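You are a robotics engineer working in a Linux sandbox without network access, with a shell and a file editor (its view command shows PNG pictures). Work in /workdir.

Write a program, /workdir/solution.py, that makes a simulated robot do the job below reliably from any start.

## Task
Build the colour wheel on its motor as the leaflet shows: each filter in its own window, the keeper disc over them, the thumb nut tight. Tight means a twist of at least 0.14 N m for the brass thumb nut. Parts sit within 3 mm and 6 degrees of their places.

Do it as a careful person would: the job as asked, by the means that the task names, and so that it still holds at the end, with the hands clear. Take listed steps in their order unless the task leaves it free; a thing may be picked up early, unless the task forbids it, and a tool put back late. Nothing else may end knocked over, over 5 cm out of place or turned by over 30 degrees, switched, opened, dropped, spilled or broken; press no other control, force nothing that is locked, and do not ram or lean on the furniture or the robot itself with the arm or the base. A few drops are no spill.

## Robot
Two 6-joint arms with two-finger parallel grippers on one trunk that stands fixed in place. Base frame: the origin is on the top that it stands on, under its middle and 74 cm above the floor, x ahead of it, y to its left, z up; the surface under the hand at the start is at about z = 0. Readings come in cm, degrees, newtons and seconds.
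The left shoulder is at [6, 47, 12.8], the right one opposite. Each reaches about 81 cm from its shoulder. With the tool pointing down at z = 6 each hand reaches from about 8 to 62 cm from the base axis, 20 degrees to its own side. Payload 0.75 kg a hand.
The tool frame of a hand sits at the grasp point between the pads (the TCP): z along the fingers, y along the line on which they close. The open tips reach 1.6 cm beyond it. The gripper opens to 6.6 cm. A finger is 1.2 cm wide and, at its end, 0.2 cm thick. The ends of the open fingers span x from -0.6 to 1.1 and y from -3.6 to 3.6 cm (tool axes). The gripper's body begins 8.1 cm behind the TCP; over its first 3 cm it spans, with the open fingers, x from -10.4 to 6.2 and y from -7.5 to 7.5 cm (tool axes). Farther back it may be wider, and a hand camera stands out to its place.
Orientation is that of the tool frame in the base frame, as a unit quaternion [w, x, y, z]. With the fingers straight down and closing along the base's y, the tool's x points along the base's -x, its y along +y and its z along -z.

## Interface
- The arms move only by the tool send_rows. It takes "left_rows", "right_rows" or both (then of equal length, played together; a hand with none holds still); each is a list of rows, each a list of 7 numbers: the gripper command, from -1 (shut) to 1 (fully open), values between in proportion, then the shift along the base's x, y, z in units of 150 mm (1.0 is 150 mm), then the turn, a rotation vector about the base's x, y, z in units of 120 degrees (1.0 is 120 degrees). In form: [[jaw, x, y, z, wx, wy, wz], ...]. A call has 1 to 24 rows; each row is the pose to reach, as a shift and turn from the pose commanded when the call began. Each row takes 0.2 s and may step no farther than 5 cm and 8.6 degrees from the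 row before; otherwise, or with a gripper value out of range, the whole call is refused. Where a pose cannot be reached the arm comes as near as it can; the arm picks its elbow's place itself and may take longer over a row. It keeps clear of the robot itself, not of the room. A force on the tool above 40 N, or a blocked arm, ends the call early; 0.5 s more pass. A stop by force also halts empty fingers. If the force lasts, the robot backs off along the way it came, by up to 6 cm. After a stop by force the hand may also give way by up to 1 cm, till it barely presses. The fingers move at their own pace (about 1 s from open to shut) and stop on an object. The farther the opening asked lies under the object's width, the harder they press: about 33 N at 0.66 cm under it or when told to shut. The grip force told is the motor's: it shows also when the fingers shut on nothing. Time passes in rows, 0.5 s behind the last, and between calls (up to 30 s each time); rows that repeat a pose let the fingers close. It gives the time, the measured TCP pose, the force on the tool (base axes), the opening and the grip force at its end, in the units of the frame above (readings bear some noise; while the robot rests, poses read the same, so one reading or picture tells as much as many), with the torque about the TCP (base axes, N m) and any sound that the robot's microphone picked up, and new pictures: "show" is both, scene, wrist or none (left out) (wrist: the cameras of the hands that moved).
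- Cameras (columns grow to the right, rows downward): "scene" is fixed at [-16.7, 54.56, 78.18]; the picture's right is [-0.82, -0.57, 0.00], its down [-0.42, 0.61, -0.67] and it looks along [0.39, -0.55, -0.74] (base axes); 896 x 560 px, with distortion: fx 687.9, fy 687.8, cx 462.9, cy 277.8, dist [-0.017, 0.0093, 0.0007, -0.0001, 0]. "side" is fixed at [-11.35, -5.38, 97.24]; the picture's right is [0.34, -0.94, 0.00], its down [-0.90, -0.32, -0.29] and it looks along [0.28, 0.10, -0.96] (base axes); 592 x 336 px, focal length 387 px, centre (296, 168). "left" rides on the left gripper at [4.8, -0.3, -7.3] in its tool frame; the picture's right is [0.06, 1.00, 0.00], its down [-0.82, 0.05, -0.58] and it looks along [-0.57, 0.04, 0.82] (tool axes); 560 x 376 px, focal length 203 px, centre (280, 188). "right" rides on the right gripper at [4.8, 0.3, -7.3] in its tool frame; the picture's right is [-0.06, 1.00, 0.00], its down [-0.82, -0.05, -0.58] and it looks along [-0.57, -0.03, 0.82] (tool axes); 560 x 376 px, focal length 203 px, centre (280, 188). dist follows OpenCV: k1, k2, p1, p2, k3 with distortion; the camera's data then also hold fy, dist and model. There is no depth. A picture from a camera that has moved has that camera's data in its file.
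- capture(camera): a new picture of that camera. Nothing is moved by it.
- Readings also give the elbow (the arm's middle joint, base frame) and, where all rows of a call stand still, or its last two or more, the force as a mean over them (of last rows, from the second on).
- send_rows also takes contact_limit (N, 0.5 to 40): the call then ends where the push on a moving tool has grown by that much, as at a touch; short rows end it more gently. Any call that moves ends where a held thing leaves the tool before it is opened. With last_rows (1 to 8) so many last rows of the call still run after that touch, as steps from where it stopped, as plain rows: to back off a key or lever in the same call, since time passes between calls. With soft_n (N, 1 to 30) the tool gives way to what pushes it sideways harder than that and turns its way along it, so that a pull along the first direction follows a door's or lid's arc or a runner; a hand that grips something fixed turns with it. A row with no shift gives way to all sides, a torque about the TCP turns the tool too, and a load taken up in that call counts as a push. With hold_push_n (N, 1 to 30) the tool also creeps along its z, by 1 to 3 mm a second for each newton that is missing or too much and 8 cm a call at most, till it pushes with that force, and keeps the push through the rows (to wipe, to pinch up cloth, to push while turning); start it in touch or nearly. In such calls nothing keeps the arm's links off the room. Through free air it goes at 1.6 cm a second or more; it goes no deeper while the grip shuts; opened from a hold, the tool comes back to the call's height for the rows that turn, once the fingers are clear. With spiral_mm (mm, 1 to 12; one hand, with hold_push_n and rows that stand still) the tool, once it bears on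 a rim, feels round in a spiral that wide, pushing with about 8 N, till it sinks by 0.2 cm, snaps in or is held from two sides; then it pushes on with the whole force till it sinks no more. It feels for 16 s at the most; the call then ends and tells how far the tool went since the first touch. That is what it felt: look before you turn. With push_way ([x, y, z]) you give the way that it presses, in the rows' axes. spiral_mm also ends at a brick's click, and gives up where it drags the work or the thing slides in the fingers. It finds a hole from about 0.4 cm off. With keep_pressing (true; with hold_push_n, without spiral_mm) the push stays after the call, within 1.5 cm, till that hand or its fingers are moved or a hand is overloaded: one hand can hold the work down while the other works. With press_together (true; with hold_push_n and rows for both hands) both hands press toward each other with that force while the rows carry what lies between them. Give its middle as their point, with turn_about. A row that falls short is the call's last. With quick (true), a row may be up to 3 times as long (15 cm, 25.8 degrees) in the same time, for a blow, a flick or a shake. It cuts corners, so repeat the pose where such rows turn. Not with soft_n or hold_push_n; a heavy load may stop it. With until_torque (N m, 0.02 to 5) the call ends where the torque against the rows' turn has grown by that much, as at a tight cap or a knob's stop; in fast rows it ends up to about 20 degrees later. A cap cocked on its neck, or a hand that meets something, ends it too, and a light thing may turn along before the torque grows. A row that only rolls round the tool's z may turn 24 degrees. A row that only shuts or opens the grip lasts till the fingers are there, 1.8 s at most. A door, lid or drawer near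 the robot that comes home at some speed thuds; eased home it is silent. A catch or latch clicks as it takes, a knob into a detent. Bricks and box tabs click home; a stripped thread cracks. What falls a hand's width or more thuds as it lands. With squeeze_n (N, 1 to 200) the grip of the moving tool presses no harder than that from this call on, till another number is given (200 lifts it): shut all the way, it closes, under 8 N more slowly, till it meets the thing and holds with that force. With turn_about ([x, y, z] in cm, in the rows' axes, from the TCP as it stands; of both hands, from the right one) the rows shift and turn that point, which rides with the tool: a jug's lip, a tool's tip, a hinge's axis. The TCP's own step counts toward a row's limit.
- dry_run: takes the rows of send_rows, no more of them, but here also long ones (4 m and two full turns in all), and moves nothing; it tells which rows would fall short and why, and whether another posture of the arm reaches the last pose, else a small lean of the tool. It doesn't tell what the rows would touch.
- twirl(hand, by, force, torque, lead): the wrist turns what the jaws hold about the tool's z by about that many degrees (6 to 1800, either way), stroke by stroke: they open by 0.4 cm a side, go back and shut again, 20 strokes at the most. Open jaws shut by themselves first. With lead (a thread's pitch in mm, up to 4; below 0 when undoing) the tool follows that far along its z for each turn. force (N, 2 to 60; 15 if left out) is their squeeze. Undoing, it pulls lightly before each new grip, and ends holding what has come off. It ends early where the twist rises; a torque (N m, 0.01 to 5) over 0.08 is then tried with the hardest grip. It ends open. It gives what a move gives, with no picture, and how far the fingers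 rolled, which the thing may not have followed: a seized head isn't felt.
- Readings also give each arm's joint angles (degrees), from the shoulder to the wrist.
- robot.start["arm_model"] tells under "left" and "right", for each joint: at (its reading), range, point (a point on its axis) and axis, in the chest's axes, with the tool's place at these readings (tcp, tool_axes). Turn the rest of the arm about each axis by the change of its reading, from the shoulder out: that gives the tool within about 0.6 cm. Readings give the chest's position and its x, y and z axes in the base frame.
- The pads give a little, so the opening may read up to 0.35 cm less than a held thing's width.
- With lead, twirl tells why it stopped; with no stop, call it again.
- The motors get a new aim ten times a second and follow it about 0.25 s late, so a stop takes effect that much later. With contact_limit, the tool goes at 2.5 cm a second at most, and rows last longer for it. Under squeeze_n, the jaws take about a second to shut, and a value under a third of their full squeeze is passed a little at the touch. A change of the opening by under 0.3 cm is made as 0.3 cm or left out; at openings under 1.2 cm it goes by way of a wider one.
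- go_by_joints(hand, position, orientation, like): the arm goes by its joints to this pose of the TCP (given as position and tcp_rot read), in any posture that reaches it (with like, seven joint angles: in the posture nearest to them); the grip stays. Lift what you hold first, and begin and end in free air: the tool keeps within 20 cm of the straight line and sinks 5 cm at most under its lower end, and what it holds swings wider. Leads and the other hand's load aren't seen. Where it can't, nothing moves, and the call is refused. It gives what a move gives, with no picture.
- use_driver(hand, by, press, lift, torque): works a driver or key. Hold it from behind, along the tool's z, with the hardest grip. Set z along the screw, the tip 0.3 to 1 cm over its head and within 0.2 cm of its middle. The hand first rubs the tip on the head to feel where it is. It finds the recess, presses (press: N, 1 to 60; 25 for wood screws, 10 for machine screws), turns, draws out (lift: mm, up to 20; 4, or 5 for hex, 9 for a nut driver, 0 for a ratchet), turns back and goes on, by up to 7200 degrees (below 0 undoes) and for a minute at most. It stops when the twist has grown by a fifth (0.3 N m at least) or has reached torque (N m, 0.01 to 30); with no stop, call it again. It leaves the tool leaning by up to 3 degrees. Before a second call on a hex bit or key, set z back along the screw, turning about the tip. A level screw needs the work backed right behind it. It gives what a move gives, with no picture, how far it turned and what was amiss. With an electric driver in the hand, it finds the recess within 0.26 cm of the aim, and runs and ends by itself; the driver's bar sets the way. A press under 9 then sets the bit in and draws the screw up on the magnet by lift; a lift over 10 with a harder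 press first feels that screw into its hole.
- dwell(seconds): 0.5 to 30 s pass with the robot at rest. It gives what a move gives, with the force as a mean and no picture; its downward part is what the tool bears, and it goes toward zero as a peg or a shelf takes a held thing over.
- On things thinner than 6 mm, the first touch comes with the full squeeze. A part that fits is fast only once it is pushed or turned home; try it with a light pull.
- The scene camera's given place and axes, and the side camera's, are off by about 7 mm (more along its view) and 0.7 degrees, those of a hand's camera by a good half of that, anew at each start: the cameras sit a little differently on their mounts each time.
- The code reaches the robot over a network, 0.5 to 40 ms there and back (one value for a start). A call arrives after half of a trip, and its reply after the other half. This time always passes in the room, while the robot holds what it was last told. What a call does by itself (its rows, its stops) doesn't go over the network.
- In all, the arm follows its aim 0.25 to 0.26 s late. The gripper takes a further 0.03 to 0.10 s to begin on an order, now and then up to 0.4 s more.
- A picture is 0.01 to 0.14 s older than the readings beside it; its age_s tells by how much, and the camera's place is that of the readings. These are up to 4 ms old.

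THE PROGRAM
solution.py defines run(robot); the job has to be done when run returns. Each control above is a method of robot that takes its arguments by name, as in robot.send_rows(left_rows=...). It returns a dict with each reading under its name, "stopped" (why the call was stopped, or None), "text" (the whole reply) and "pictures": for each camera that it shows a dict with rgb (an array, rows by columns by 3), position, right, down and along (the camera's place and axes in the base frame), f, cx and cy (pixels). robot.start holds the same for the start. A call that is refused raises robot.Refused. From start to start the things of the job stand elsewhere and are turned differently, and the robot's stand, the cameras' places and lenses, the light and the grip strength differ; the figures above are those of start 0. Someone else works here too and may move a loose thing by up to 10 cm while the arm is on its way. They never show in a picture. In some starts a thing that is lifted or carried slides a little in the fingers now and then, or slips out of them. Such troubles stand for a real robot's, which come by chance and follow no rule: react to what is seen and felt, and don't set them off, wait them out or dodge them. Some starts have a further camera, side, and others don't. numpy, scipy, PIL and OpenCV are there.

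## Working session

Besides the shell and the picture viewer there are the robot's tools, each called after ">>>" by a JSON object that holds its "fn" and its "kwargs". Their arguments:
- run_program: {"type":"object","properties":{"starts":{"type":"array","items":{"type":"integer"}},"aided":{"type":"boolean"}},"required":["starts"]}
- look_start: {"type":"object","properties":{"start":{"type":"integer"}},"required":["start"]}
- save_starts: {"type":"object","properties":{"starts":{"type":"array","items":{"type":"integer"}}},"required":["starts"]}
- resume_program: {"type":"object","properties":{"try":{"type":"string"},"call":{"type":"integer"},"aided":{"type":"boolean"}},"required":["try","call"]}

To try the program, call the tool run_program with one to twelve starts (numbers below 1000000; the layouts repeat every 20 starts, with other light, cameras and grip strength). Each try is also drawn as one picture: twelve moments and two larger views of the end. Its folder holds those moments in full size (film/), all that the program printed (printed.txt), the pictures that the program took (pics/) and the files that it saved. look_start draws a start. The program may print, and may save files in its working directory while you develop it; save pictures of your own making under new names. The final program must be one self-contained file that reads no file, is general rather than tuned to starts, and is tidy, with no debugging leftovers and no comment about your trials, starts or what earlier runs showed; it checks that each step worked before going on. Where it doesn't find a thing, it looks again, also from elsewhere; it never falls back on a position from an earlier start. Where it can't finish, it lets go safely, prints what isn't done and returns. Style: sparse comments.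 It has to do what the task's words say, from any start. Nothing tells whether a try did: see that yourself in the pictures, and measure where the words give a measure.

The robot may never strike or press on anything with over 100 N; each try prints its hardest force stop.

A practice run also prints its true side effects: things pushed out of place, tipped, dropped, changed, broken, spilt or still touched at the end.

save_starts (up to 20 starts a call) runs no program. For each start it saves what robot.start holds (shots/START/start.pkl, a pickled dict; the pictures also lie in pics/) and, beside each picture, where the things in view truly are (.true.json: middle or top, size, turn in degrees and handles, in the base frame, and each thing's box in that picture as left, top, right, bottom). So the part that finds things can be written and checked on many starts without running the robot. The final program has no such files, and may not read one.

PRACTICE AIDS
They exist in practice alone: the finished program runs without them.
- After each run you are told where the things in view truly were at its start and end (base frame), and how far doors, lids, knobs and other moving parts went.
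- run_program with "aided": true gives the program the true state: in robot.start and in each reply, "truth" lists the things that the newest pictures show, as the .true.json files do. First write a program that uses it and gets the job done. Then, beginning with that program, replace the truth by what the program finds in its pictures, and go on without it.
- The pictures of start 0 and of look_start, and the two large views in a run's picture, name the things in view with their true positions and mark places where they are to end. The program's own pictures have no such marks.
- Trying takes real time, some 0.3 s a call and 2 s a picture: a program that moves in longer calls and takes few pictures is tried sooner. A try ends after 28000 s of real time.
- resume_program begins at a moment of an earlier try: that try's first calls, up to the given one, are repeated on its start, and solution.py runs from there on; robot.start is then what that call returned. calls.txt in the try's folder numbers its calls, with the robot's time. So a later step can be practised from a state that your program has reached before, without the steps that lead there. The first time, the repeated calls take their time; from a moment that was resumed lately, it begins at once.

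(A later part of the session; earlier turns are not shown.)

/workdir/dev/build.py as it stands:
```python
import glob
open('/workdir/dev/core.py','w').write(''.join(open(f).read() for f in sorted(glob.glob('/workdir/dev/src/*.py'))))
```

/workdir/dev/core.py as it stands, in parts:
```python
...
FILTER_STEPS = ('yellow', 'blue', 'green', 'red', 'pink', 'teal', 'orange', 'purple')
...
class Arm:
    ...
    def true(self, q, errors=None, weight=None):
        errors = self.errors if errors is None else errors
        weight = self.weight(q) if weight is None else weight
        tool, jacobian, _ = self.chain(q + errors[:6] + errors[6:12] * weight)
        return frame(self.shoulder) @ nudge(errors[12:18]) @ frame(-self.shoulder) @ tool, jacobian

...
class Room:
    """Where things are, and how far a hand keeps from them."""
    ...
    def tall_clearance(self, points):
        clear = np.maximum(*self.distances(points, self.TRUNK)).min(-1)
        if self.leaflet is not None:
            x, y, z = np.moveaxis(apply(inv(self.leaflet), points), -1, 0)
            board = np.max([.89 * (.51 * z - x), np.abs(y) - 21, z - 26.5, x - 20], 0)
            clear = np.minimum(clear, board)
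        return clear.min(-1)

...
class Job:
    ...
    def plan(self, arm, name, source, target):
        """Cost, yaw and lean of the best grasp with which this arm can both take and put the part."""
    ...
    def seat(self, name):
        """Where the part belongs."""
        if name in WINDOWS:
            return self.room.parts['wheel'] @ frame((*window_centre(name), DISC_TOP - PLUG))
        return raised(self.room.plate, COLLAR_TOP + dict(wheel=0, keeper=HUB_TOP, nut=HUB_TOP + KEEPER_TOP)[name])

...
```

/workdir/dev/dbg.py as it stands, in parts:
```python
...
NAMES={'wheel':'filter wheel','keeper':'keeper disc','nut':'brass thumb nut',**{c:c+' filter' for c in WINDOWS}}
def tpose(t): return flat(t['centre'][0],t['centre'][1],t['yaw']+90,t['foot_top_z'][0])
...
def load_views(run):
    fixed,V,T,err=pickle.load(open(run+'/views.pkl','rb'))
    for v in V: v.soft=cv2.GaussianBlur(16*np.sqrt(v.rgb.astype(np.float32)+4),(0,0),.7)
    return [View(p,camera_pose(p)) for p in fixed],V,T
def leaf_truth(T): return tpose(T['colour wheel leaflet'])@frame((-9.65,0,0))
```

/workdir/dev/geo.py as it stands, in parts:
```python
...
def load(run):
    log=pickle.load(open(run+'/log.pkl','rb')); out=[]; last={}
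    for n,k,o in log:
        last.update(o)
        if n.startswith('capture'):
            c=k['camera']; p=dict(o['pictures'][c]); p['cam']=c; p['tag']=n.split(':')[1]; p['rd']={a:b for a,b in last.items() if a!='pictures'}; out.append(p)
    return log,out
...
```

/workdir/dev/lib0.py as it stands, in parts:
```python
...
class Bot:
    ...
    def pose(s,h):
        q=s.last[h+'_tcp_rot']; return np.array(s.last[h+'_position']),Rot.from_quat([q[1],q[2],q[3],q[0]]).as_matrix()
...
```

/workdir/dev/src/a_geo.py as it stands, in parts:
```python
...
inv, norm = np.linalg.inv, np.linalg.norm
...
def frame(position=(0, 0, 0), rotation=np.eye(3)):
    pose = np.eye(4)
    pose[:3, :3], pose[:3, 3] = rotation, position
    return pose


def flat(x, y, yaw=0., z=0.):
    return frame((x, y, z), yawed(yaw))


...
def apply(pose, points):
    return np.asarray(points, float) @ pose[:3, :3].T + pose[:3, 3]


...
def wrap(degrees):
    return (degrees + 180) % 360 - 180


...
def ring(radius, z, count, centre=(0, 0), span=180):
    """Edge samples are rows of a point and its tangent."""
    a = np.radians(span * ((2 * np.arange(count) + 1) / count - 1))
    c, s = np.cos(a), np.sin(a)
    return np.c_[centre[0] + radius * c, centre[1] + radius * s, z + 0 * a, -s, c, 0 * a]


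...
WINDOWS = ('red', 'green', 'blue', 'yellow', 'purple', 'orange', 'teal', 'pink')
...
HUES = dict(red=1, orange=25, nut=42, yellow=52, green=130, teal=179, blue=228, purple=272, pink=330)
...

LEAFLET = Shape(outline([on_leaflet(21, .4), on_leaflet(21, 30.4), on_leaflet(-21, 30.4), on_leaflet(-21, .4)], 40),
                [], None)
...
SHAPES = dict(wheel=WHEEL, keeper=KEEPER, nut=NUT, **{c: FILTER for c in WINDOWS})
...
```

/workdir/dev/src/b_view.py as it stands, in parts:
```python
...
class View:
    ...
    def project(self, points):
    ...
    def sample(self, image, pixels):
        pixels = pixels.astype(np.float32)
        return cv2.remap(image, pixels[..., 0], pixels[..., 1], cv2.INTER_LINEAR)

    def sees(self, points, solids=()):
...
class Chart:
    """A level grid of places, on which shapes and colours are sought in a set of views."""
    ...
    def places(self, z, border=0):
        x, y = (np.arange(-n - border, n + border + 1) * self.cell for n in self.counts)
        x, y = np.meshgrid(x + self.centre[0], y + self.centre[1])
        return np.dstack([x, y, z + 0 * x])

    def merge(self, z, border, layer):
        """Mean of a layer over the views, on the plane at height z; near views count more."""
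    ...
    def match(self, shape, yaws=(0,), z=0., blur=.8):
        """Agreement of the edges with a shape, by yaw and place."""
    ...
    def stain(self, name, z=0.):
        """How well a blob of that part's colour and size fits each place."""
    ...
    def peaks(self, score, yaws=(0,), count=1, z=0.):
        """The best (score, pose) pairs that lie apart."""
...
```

View /workdir/dev/a.png

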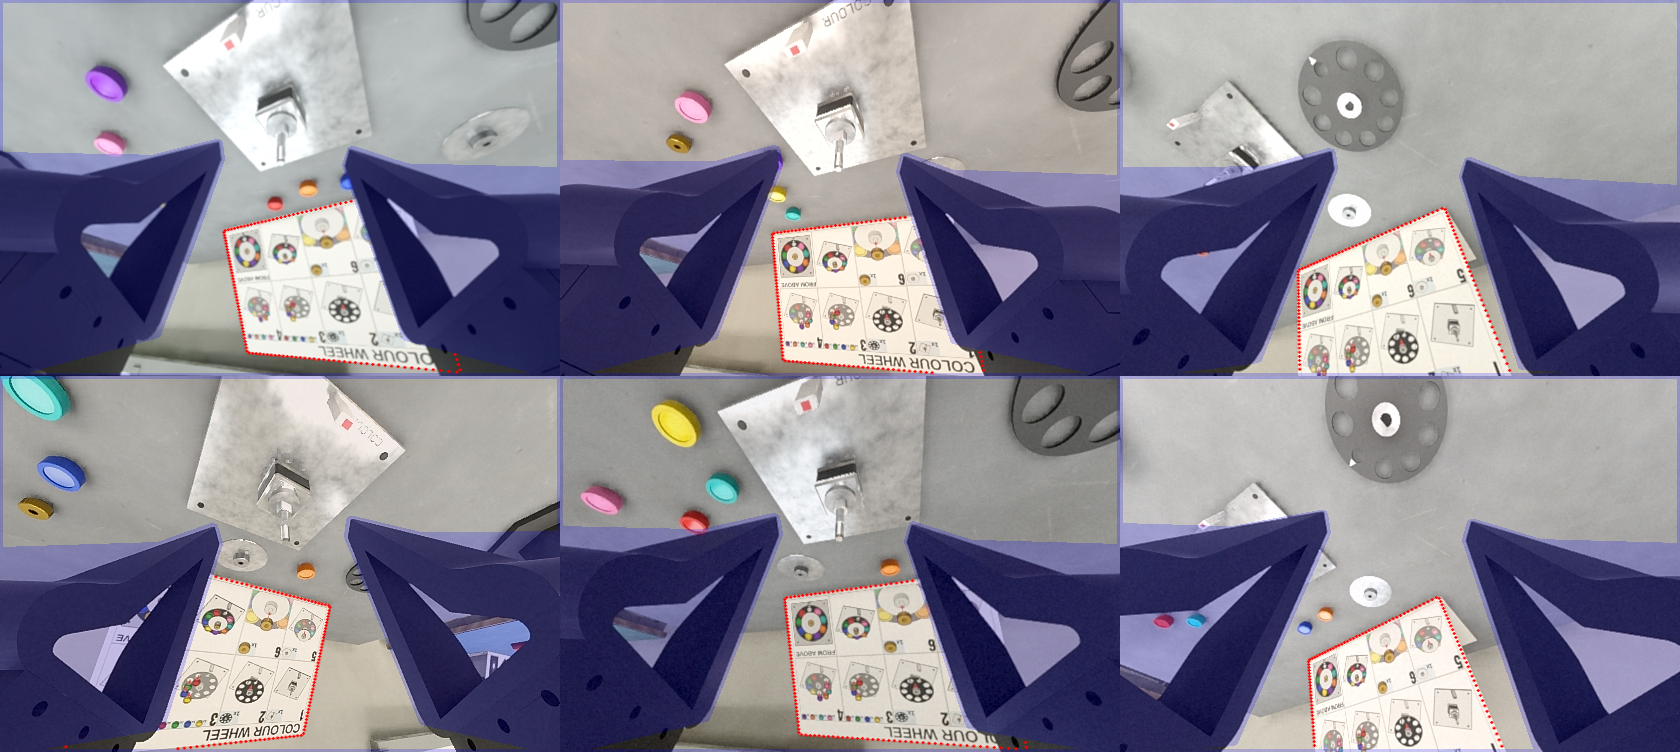

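```bash
cd /workdir; sed -i 's/on_leaflet(21, .4), on_leaflet(21, 30.4), on_leaflet(-21, 30.4), on_leaflet(-21, .4)/on_leaflet(21, .8), on_leaflet(21, 30.7), on_leaflet(-21, 30.7), on_leaflet(-21, .8)/' dev/src/a_geo.py; python dev/build.py
cat > dev/t17.py <<'E'
import sys,glob,time; sys.path.insert(0,'dev')
from dbg import *
for s in (20,22,24,25,26,28,29,30):
    F,V,T=load_views(f'runs/013_start{s}'); t=time.time()
    R=Room(); R.leaflet=leaf_truth(T)@frame((-.48,0,0)); R.plate=tpose(T['motor plate'])
    c=Chart(V,(28,0),(38,52),.3); out=[]
    pl=c.places(1); ok=R.tall_clearance(pl[...,None,:])>1
    for n in ('wheel','keeper')+WINDOWS+('nut',):
        yaws=np.arange(0,40,8) if n=='wheel' else (0,)
        sc=c.stain(n) if n in HUES else c.match(SHAPES[n],yaws)
        P=c.peaks(sc*ok,yaws,2); tr=tpose(T[NAMES[n]])
        out.append('%s %.2f/%.2f e%.1f'%(n[:3],P[0][0],P[1][0],norm(P[0][1][:2,3]-tr[:2,3])))
    print(s,'|'.join(out),'%.0fs'%(time.time()-t))
E
python dev/t17.py
```

```text
20 whe 0.58/0.15 e0.2|kee 0.49/0.29 e0.1|red 0.92/0.24 e0.1|gre 0.95/0.20 e0.1|blu 0.95/0.22 e0.2|yel 0.85/0.57 e0.2|pur 0.94/0.25 e0.1|ora 0.92/0.22 e0.3|tea 0.92/0.32 e0.4|pin 0.87/0.23 e0.1|nut 0.59/0.57 e0.4 8s
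22 whe 0.54/0.16 e0.1|kee 0.53/0.32 e0.1|red 0.77/0.42 e0.5|gre 0.88/0.29 e0.0|blu 0.90/0.24 e0.1|yel 0.73/0.67 e0.2|pur 0.96/0.18 e0.1|ora 0.71/0.31 e0.2|tea 0.92/0.23 e0.1|pin 0.45/0.17 e0.2|nut 0.76/0.52 e0.1 8s
24 whe 0.61/0.16 e0.1|kee 0.54/0.31 e0.3|red 0.86/0.25 e0.1|gre 0.84/0.30 e0.3|blu 0.94/0.23 e0.2|yel 0.90/0.75 e0.2|pur 0.95/0.25 e0.1|ora 0.79/0.34 e0.3|tea 0.82/0.41 e0.3|pin 0.70/0.23 e0.2|nut 0.88/0.60 e0.1 7s
25 whe 0.60/0.17 e0.1|kee 0.54/0.29 e0.2|red 0.68/0.55 e0.9|gre 0.86/0.27 e0.3|blu 0.89/0.26 e0.0|yel 0.82/0.81 e0.0|pur 0.91/0.24 e0.2|ora 0.57/0.26 e0.2|tea 0.87/0.29 e0.3|pin 0.65/0.24 e0.4|nut 0.85/0.58 e0.1 7s
26 whe 0.60/0.16 e0.2|kee 0.53/0.33 e0.2|red 0.91/0.25 e0.2|gre 0.91/0.22 e0.0|blu 0.89/0.25 e0.1|yel 0.96/0.70 e0.3|pur 0.92/0.18 e0.1|ora 0.87/0.32 e0.1|tea 0.93/0.20 e0.0|pin 0.83/0.24 e0.0|nut 0.78/0.61 e0.4 7s
28 whe 0.54/0.15 e0.1|kee 0.52/0.30 e0.1|red 0.82/0.33 e0.1|gre 0.91/0.31 e0.3|blu 0.92/0.28 e0.4|yel 0.80/0.74 e0.3|pur 0.90/0.20 e0.1|ora 0.80/0.23 e0.2|tea 0.87/0.31 e0.1|pin 0.60/0.23 e0.0|nut 0.84/0.49 e0.1 7s
29 whe 0.54/0.17 e0.1|kee 0.50/0.31 e0.3|red 0.81/0.35 e0.1|gre 0.95/0.24 e0.3|blu 0.79/0.23 e0.0|yel 0.90/0.72 e0.0|pur 0.90/0.24 e0.2|ora 0.91/0.27 e0.3|tea 0.88/0.30 e0.3|pin 0.86/0.25 e0.3|nut 0.85/0.60 e0.1 7s
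30 whe 0.61/0.16 e0.1|kee 0.53/0.36 e0.1|red 0.87/0.28 e0.1|gre 0.88/0.22 e0.1|blu 0.83/0.29 e0.0|yel 0.72/0.47 e0.2|pur 0.76/0.20 e0.0|ora 0.72/0.29 e0.1|tea 0.76/0.28 e0.3|pin 0.85/0.25 e0.1|nut 0.60/0.57 e0.5 8s
```

```bash
cd /workdir; cat > dev/t18.py <<'E'
import sys,glob,time; sys.path.insert(0,'dev')
from dbg import *
rows=[]
for s in (20,22,24,25,26,28,29,30):
    F,V,T=load_views(f'runs/013_start{s}')
    for VV in (V[:13],V[13:]):
      out=[];row=[]
      for n in ('pink','red','orange','nut','yellow','green','teal','blue','purple'):
        tr=tpose(T[NAMES[n]]); c=Chart(VV,tr[:2,3],2.5,.07)
        im=np.dstack([c.merge(1.3,0,lambda v,p:v.sample(np.float32(v.rgb[...,k]),p)) for k in range(3)]); row.append(im)
        H=[]
        for v in VV:
            p=apply(tr,ring(.9,1.5,16)[:,:3])
            if v.sees(p).all() and norm(v.pose[:3,3]-tr[:3,3])<40: h=v.sample(v.hsv,v.project(p)[None])[0]; h[:,0]=wrap(h[:,0]-HUES[n]); H.append(np.median(h,0))
        out.append('%s %3.0f %.2f %3.0f'%(n[:3],*np.median(H,0)) if H else '%s     -       '%n[:3])
      print(s,'|'.join(out[:5])); rows.append(np.hstack(row))
cv2.imwrite('dev/a.png',np.hstack([np.vstack(rows[::2]),np.vstack(rows[1::2])])[:,:,::-1])
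E
python dev/t18.py
```

```text
20 pin  -5 0.37 257|red   1 0.77 261|ora   4 0.69 258|nut  -7 0.11 255|yel   1 0.56 261
20 pin -12 0.33 265|red  -1 0.53 266|ora   4 0.69 265|nut     -       |yel     -       
22 pin -24 0.26 252|red   0 0.62 253|ora   7 0.60 249|nut   3 0.73 233|yel  16 0.45 268
22 pin -26 0.25 254|red     -       |ora   5 0.62 252|nut   1 0.78 178|yel  15 0.36 266
24 pin  -8 0.39 257|red   1 0.83 247|ora   4 0.72 253|nut   2 0.75 208|yel   4 0.62 248
24 pin -18 0.31 254|red     -       |ora     -       |nut     -       |yel   5 0.59 250
25 pin  -8 0.36 236|red     -       |ora   4 0.70 245|nut   2 0.66 195|yel   3 0.65 235
25 pin     -       |red     -       |ora  10 0.66 266|nut     -       |yel     -       
26 pin  -5 0.41 252|red   0 0.75 248|ora   5 0.85 253|nut  11 0.57 194|yel  -0 0.94 251
26 pin  -4 0.44 242|red   0 0.85 229|ora   1 0.71 243|nut     -       |yel   2 0.77 245
28 pin -40 0.17 261|red   1 0.59 252|ora   4 0.73 249|nut   2 0.75 212|yel  10 0.42 258
28 pin -15 0.30 252|red     -       |ora   6 0.72 254|nut  -1 0.76 132|yel   6 0.58 251
29 pin  -5 0.39 254|red   1 0.87 238|ora   3 0.83 249|nut   1 0.75 184|yel   1 0.80 250
29 pin  -9 0.39 259|red     -       |ora   3 0.80 255|nut  -1 0.74 149|yel  -0 0.79 255
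30 pin   0 0.48 244|red   0 0.73 230|ora  -6 0.26 254|nut   8 0.43 235|yel   7 0.36 237
30 pin     -       |red   1 0.60 261|ora     -       |nut  11 0.11 258|yel   3 0.38 263[ WARN:0@6.478] global loadsave.cpp:1063 imwrite_ Unsupported depth image for selected encoder is fallbacked to CV_8U.
```

View /workdir/dev/a.png

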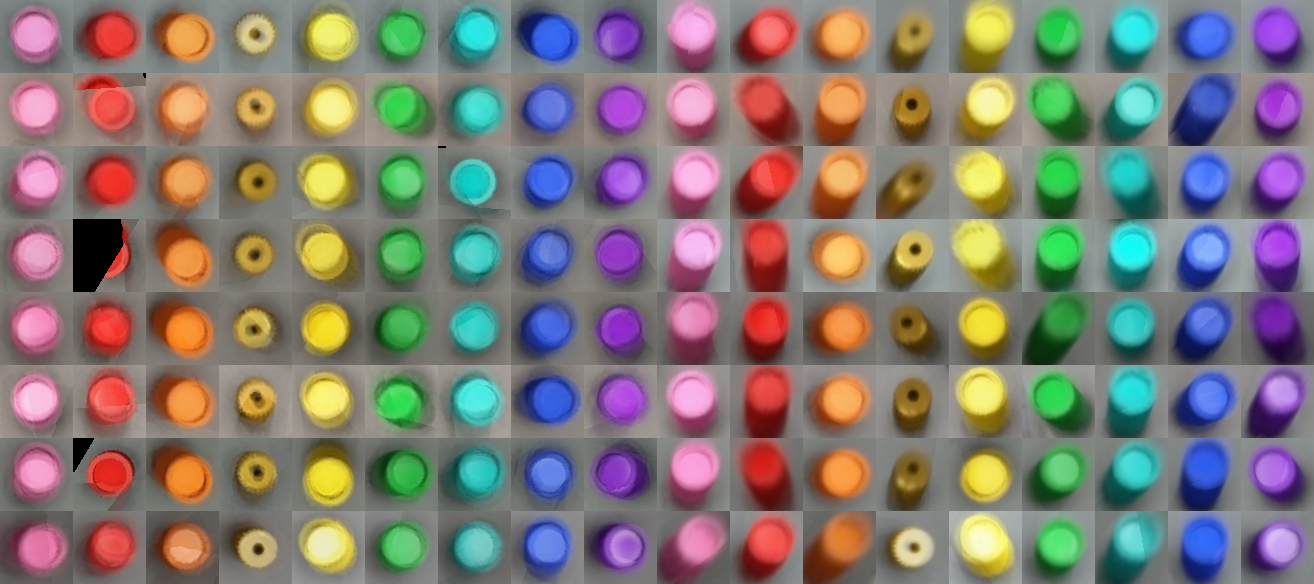

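```bash
cd /workdir; sed -i 's/^HUES = .*/HUES = dict(red=1, orange=27, nut=43, yellow=56, green=130, teal=179, blue=228, purple=272, pink=322)/' dev/src/a_geo.py; python dev/build.py
cat > dev/t17.py <<'E'
import sys,glob,time; sys.path.insert(0,'dev')
from dbg import *
for s in (20,22,24,25,26,28,29,30):
    F,V,T=load_views(f'runs/013_start{s}'); t=time.time()
    R=Room(); R.leaflet=leaf_truth(T)@frame((-.48,0,0)); R.plate=tpose(T['motor plate'])
    c=Chart(V,(28,0),(38,52),.3); out=[]
    pl=c.places(1); ok=R.tall_clearance(pl[...,None,:])>1
    for n in ('keeper','yellow','nut','pink','red'):
        sc=c.stain(n) if n in HUES else c.match(SHAPES[n]); o=[]
        for a,g in c.peaks(sc*ok,count=2):
            f=Chart(V,g[:2,3],1,.1); st=f.stain(n) if n in HUES else 0; m=f.match(SHAPES[n]); b,g=f.peaks(st+m)[0]
            o.append('%.2f+%.2f e%.1f'%((st+0*m).flat[(st+m).argmax()],m.flat[(st+m).argmax()],min(9,norm(g[:2,3]-tpose(T[NAMES[n]])[:2,3]))))
        out.append(n[:3]+' '+'/'.join(o))
    print(s,'|'.join(out),'%.0fs'%(time.time()-t))
E
python dev/t17.py
```

```text
20 kee 0.00+0.51 e0.1/0.00+0.26 e9.0|yel 0.83+0.75 e0.1/0.76+0.50 e0.6|nut 0.58+0.78 e0.1/0.55+0.48 e8.1|pin 0.88+0.69 e0.1/0.75+0.43 e0.7|red 0.92+0.75 e0.2/0.73+0.33 e0.9 8s
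22 kee 0.00+0.58 e0.1/0.00+0.29 e9.0|yel 0.76+0.75 e0.1/0.46+0.48 e9.0|nut 0.77+0.82 e0.1/0.51+0.11 e9.0|pin 0.50+0.71 e0.1/0.36+0.32 e0.9|red 0.75+0.74 e0.2/0.74+0.64 e0.4 7s
24 kee 0.00+0.60 e0.2/0.00+0.29 e9.0|yel 0.90+0.75 e0.1/0.37+0.50 e9.0|nut 0.89+0.77 e0.1/0.53+0.44 e9.0|pin 0.74+0.67 e0.1/0.60+0.39 e0.7|red 0.86+0.73 e0.1/0.71+0.34 e0.7 8s
25 kee 0.00+0.62 e0.1/0.00+0.22 e9.0|yel 0.82+0.74 e0.2/0.62+0.48 e9.0|nut 0.84+0.79 e0.1/0.55+0.43 e9.0|pin 0.66+0.69 e0.0/0.59+0.46 e0.5|red 0.66+0.61 e0.0/0.66+0.57 e0.2 7s
26 kee 0.00+0.62 e0.1/0.00+0.32 e9.0|yel 0.96+0.81 e0.1/0.40+0.49 e9.0|nut 0.80+0.77 e0.1/0.60+0.54 e9.0|pin 0.83+0.69 e0.1/0.58+0.21 e1.1|red 0.92+0.73 e0.1/0.71+0.39 e0.9 7s
28 kee 0.00+0.61 e0.2/0.00+0.25 e9.0|yel 0.80+0.74 e0.2/0.44+0.46 e9.0|nut 0.82+0.80 e0.1/0.34+0.42 e9.0|pin 0.63+0.72 e0.0/0.44+0.30 e1.1|red 0.82+0.73 e0.1/0.63+0.21 e1.2 7s
29 kee 0.00+0.59 e0.1/0.00+0.29 e9.0|yel 0.90+0.80 e0.1/0.49+0.49 e9.0|nut 0.83+0.76 e0.1/0.55+0.55 e9.0|pin 0.87+0.69 e0.2/0.61+0.37 e0.8|red 0.83+0.79 e0.1/0.65+0.34 e0.9 7s
30 kee 0.00+0.60 e0.0/0.00+0.26 e9.0|yel 0.71+0.74 e0.2/0.30+0.49 e9.0|nut 0.53+0.81 e0.1/0.33+0.45 e9.0|pin 0.88+0.65 e0.0/0.70+0.24 e0.9|red 0.87+0.72 e0.1/0.72+0.36 e0.9 7s
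```

```bash
cd /workdir; cat > dev/t19.py <<'E'
import sys,glob,time,json; sys.path.insert(0,'dev')
from dbg import *
class Rb: pass
for s in range(20):
    r=Rb(); r.start=pickle.load(open(f'shots/{s}/start.pkl','rb')); T={}
    for f in glob.glob(f'shots/{s}/pics/*.true.json'): T.update({t['name']:t for t in json.load(open(f))['things']})
    j=Job(r); R=j.room
    if 'motor plate' not in T: print(s,'noplate'); continue
    R.plate=tpose(T['motor plate']); R.leaflet=leaf_truth(T)@frame((-.3,0,0)) if 'colour wheel leaflet' in T else None
    R.parts={n:tpose(T[t]) for n,t in NAMES.items() if t in T}; out=[]; t=time.time()
    for n in ('wheel',)+FILTER_STEPS+('keeper','nut'):
        if n in R.parts:
            (c,y,l),a=min(((j.plan(a,n,R.parts[n],j.seat(n)),a.name) for a in j.arms),key=lambda x:x[0])
            out.append('%s %s%.1f%s'%(n[:2],a[0].upper(),c,'/%d'%l if l else '')+(' at %s'%R.parts[n][:2,3].round() if c>6 else ''))
        R.parts[n]=j.seat(n)
    print(s,R.plate[:2,3].round(),'|'.join(out))
print(time.time()-t,j.arms[0].wrist_length)
E
python dev/t19.py
```

```text
0 [21.  5.] wh L0.1|ye R2.2|bl L2.2|gr R2.2|re R2.2|pi R2.6/6|te R3.4/12|or L2.2|pu L2.7/6|ke L1.0|nu R0.7
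1 [31. -5.] wh L1.0/12|ye R3.1/12|bl R2.2|gr R2.2|re R3.5/12|pi R2.2|te R2.2|or R2.3|pu R2.2|ke L1.9/12|nu R0.5
2 [26.  0.] wh L0.0|ye R2.2|bl R2.7|gr R2.2|re R2.2|pi R2.2|te R2.5/6|or R2.7/6|pu R2.5|ke L1.0|nu R0.5
3 noplate
4 [21.  5.] wh L0.0|ye R4.1/-12|bl R2.2|gr R2.2|re R2.3|pi R2.6/6|te R3.6/12|or R4.1/18|pu R3.1/12|ke L1.0|nu R2.2/-12
5 [21.  5.] wh L0.2|ye R2.2|bl R2.2|gr R2.2|re R3.2/-12|pi R2.6/6|te R3.4/12|or L2.2|pu R3.1/12|ke L1.0|nu R0.8
6 [31.  5.] wh L0.0|ye L2.5/6|bl R2.4|gr R2.2|re R2.2|pi R3.4/12|te L3.3/12|or L2.9/6|pu R4.9/24|ke R1.9/12|nu R1.8/12
7 [26.  0.] wh L0.0|ye L3.2/12|bl R2.2|gr R2.2|re R2.2|pi R2.2|te R2.5/6|or R2.7/6|pu R2.5|ke L1.0|nu R0.5
8 [26.  5.] wh L0.0|ye R2.5/6|bl R2.5/6|gr R5.5/-18|re R2.2|pi R3.1/12|te R3.9/18|or L2.6/6|pu R3.7/12|ke L1.0|nu R1.0/6
9 [31.  5.] wh L0.1|ye L2.2|bl R2.4|gr R2.7/6|re R2.2|pi R3.4/12|te R4.8/24|or L2.2|pu L2.2|ke L1.0|nu R1.7/12
10 [26.  0.] wh L0.0|ye R2.2|bl R2.2|gr R2.2|re R2.2|pi R2.5|te R2.5/6|or R4.1/18|pu R2.5|ke L1.0|nu L0.5
11 [31.  5.] wh L0.0|ye L2.2|bl R2.4|gr R2.2|re R2.2|pi R3.4/12|te R4.8/18|or R6.0/24|pu R4.8/24|ke L1.0|nu L1.2/6
12 [31.  5.] wh L0.0|ye R3.1/12|bl L2.3|gr R2.2|re R2.2|pi R3.4/12|te R4.8/18|or L3.3/12|pu R4.8/24|ke L1.0|nu R1.7/12
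13 [31.  5.] wh L0.0|ye L2.6/6|bl R2.4|gr R2.2|re R2.2|pi R3.4/12|te R4.8/18|or R5.9/24|pu R4.8/24|ke L1.0|nu R4.3/-24
14 [31.  5.] wh L0.0|ye R3.1/12|bl L2.3|gr R2.2|re R3.3/12|pi R3.4/12|te L2.5/6|or R6.0/24|pu L2.9|ke L1.0|nu R1.7/12
15 [31. 10.] wh L0.1|ye L4.8/18|bl L4.6/-18|gr R2.7/6|re L3.3/-6|pi R5.3/24|te L2.5/6|or Linf/-24 at [ 26. -20.]|pu L4.1/18|ke L1.0|nu L3.7/24
16 [31.  5.] wh L0.2|ye R3.2/12|bl R2.4|gr R2.2|re R2.2|pi R3.5/12|te R4.8/24|or L2.5/6|pu R4.8/24|ke L1.0|nu L1.1/-6
17 noplate
18 noplate
19 [16.  5.] wh L0.1|ye R2.2|bl L2.2|gr R2.2|re R3.2/-6|pi R2.6/6|te L5.4/-18|or L2.2|pu R2.5/6|ke L1.0|nu R1.7/-6
5.05587911605835 19.972345881618214
```

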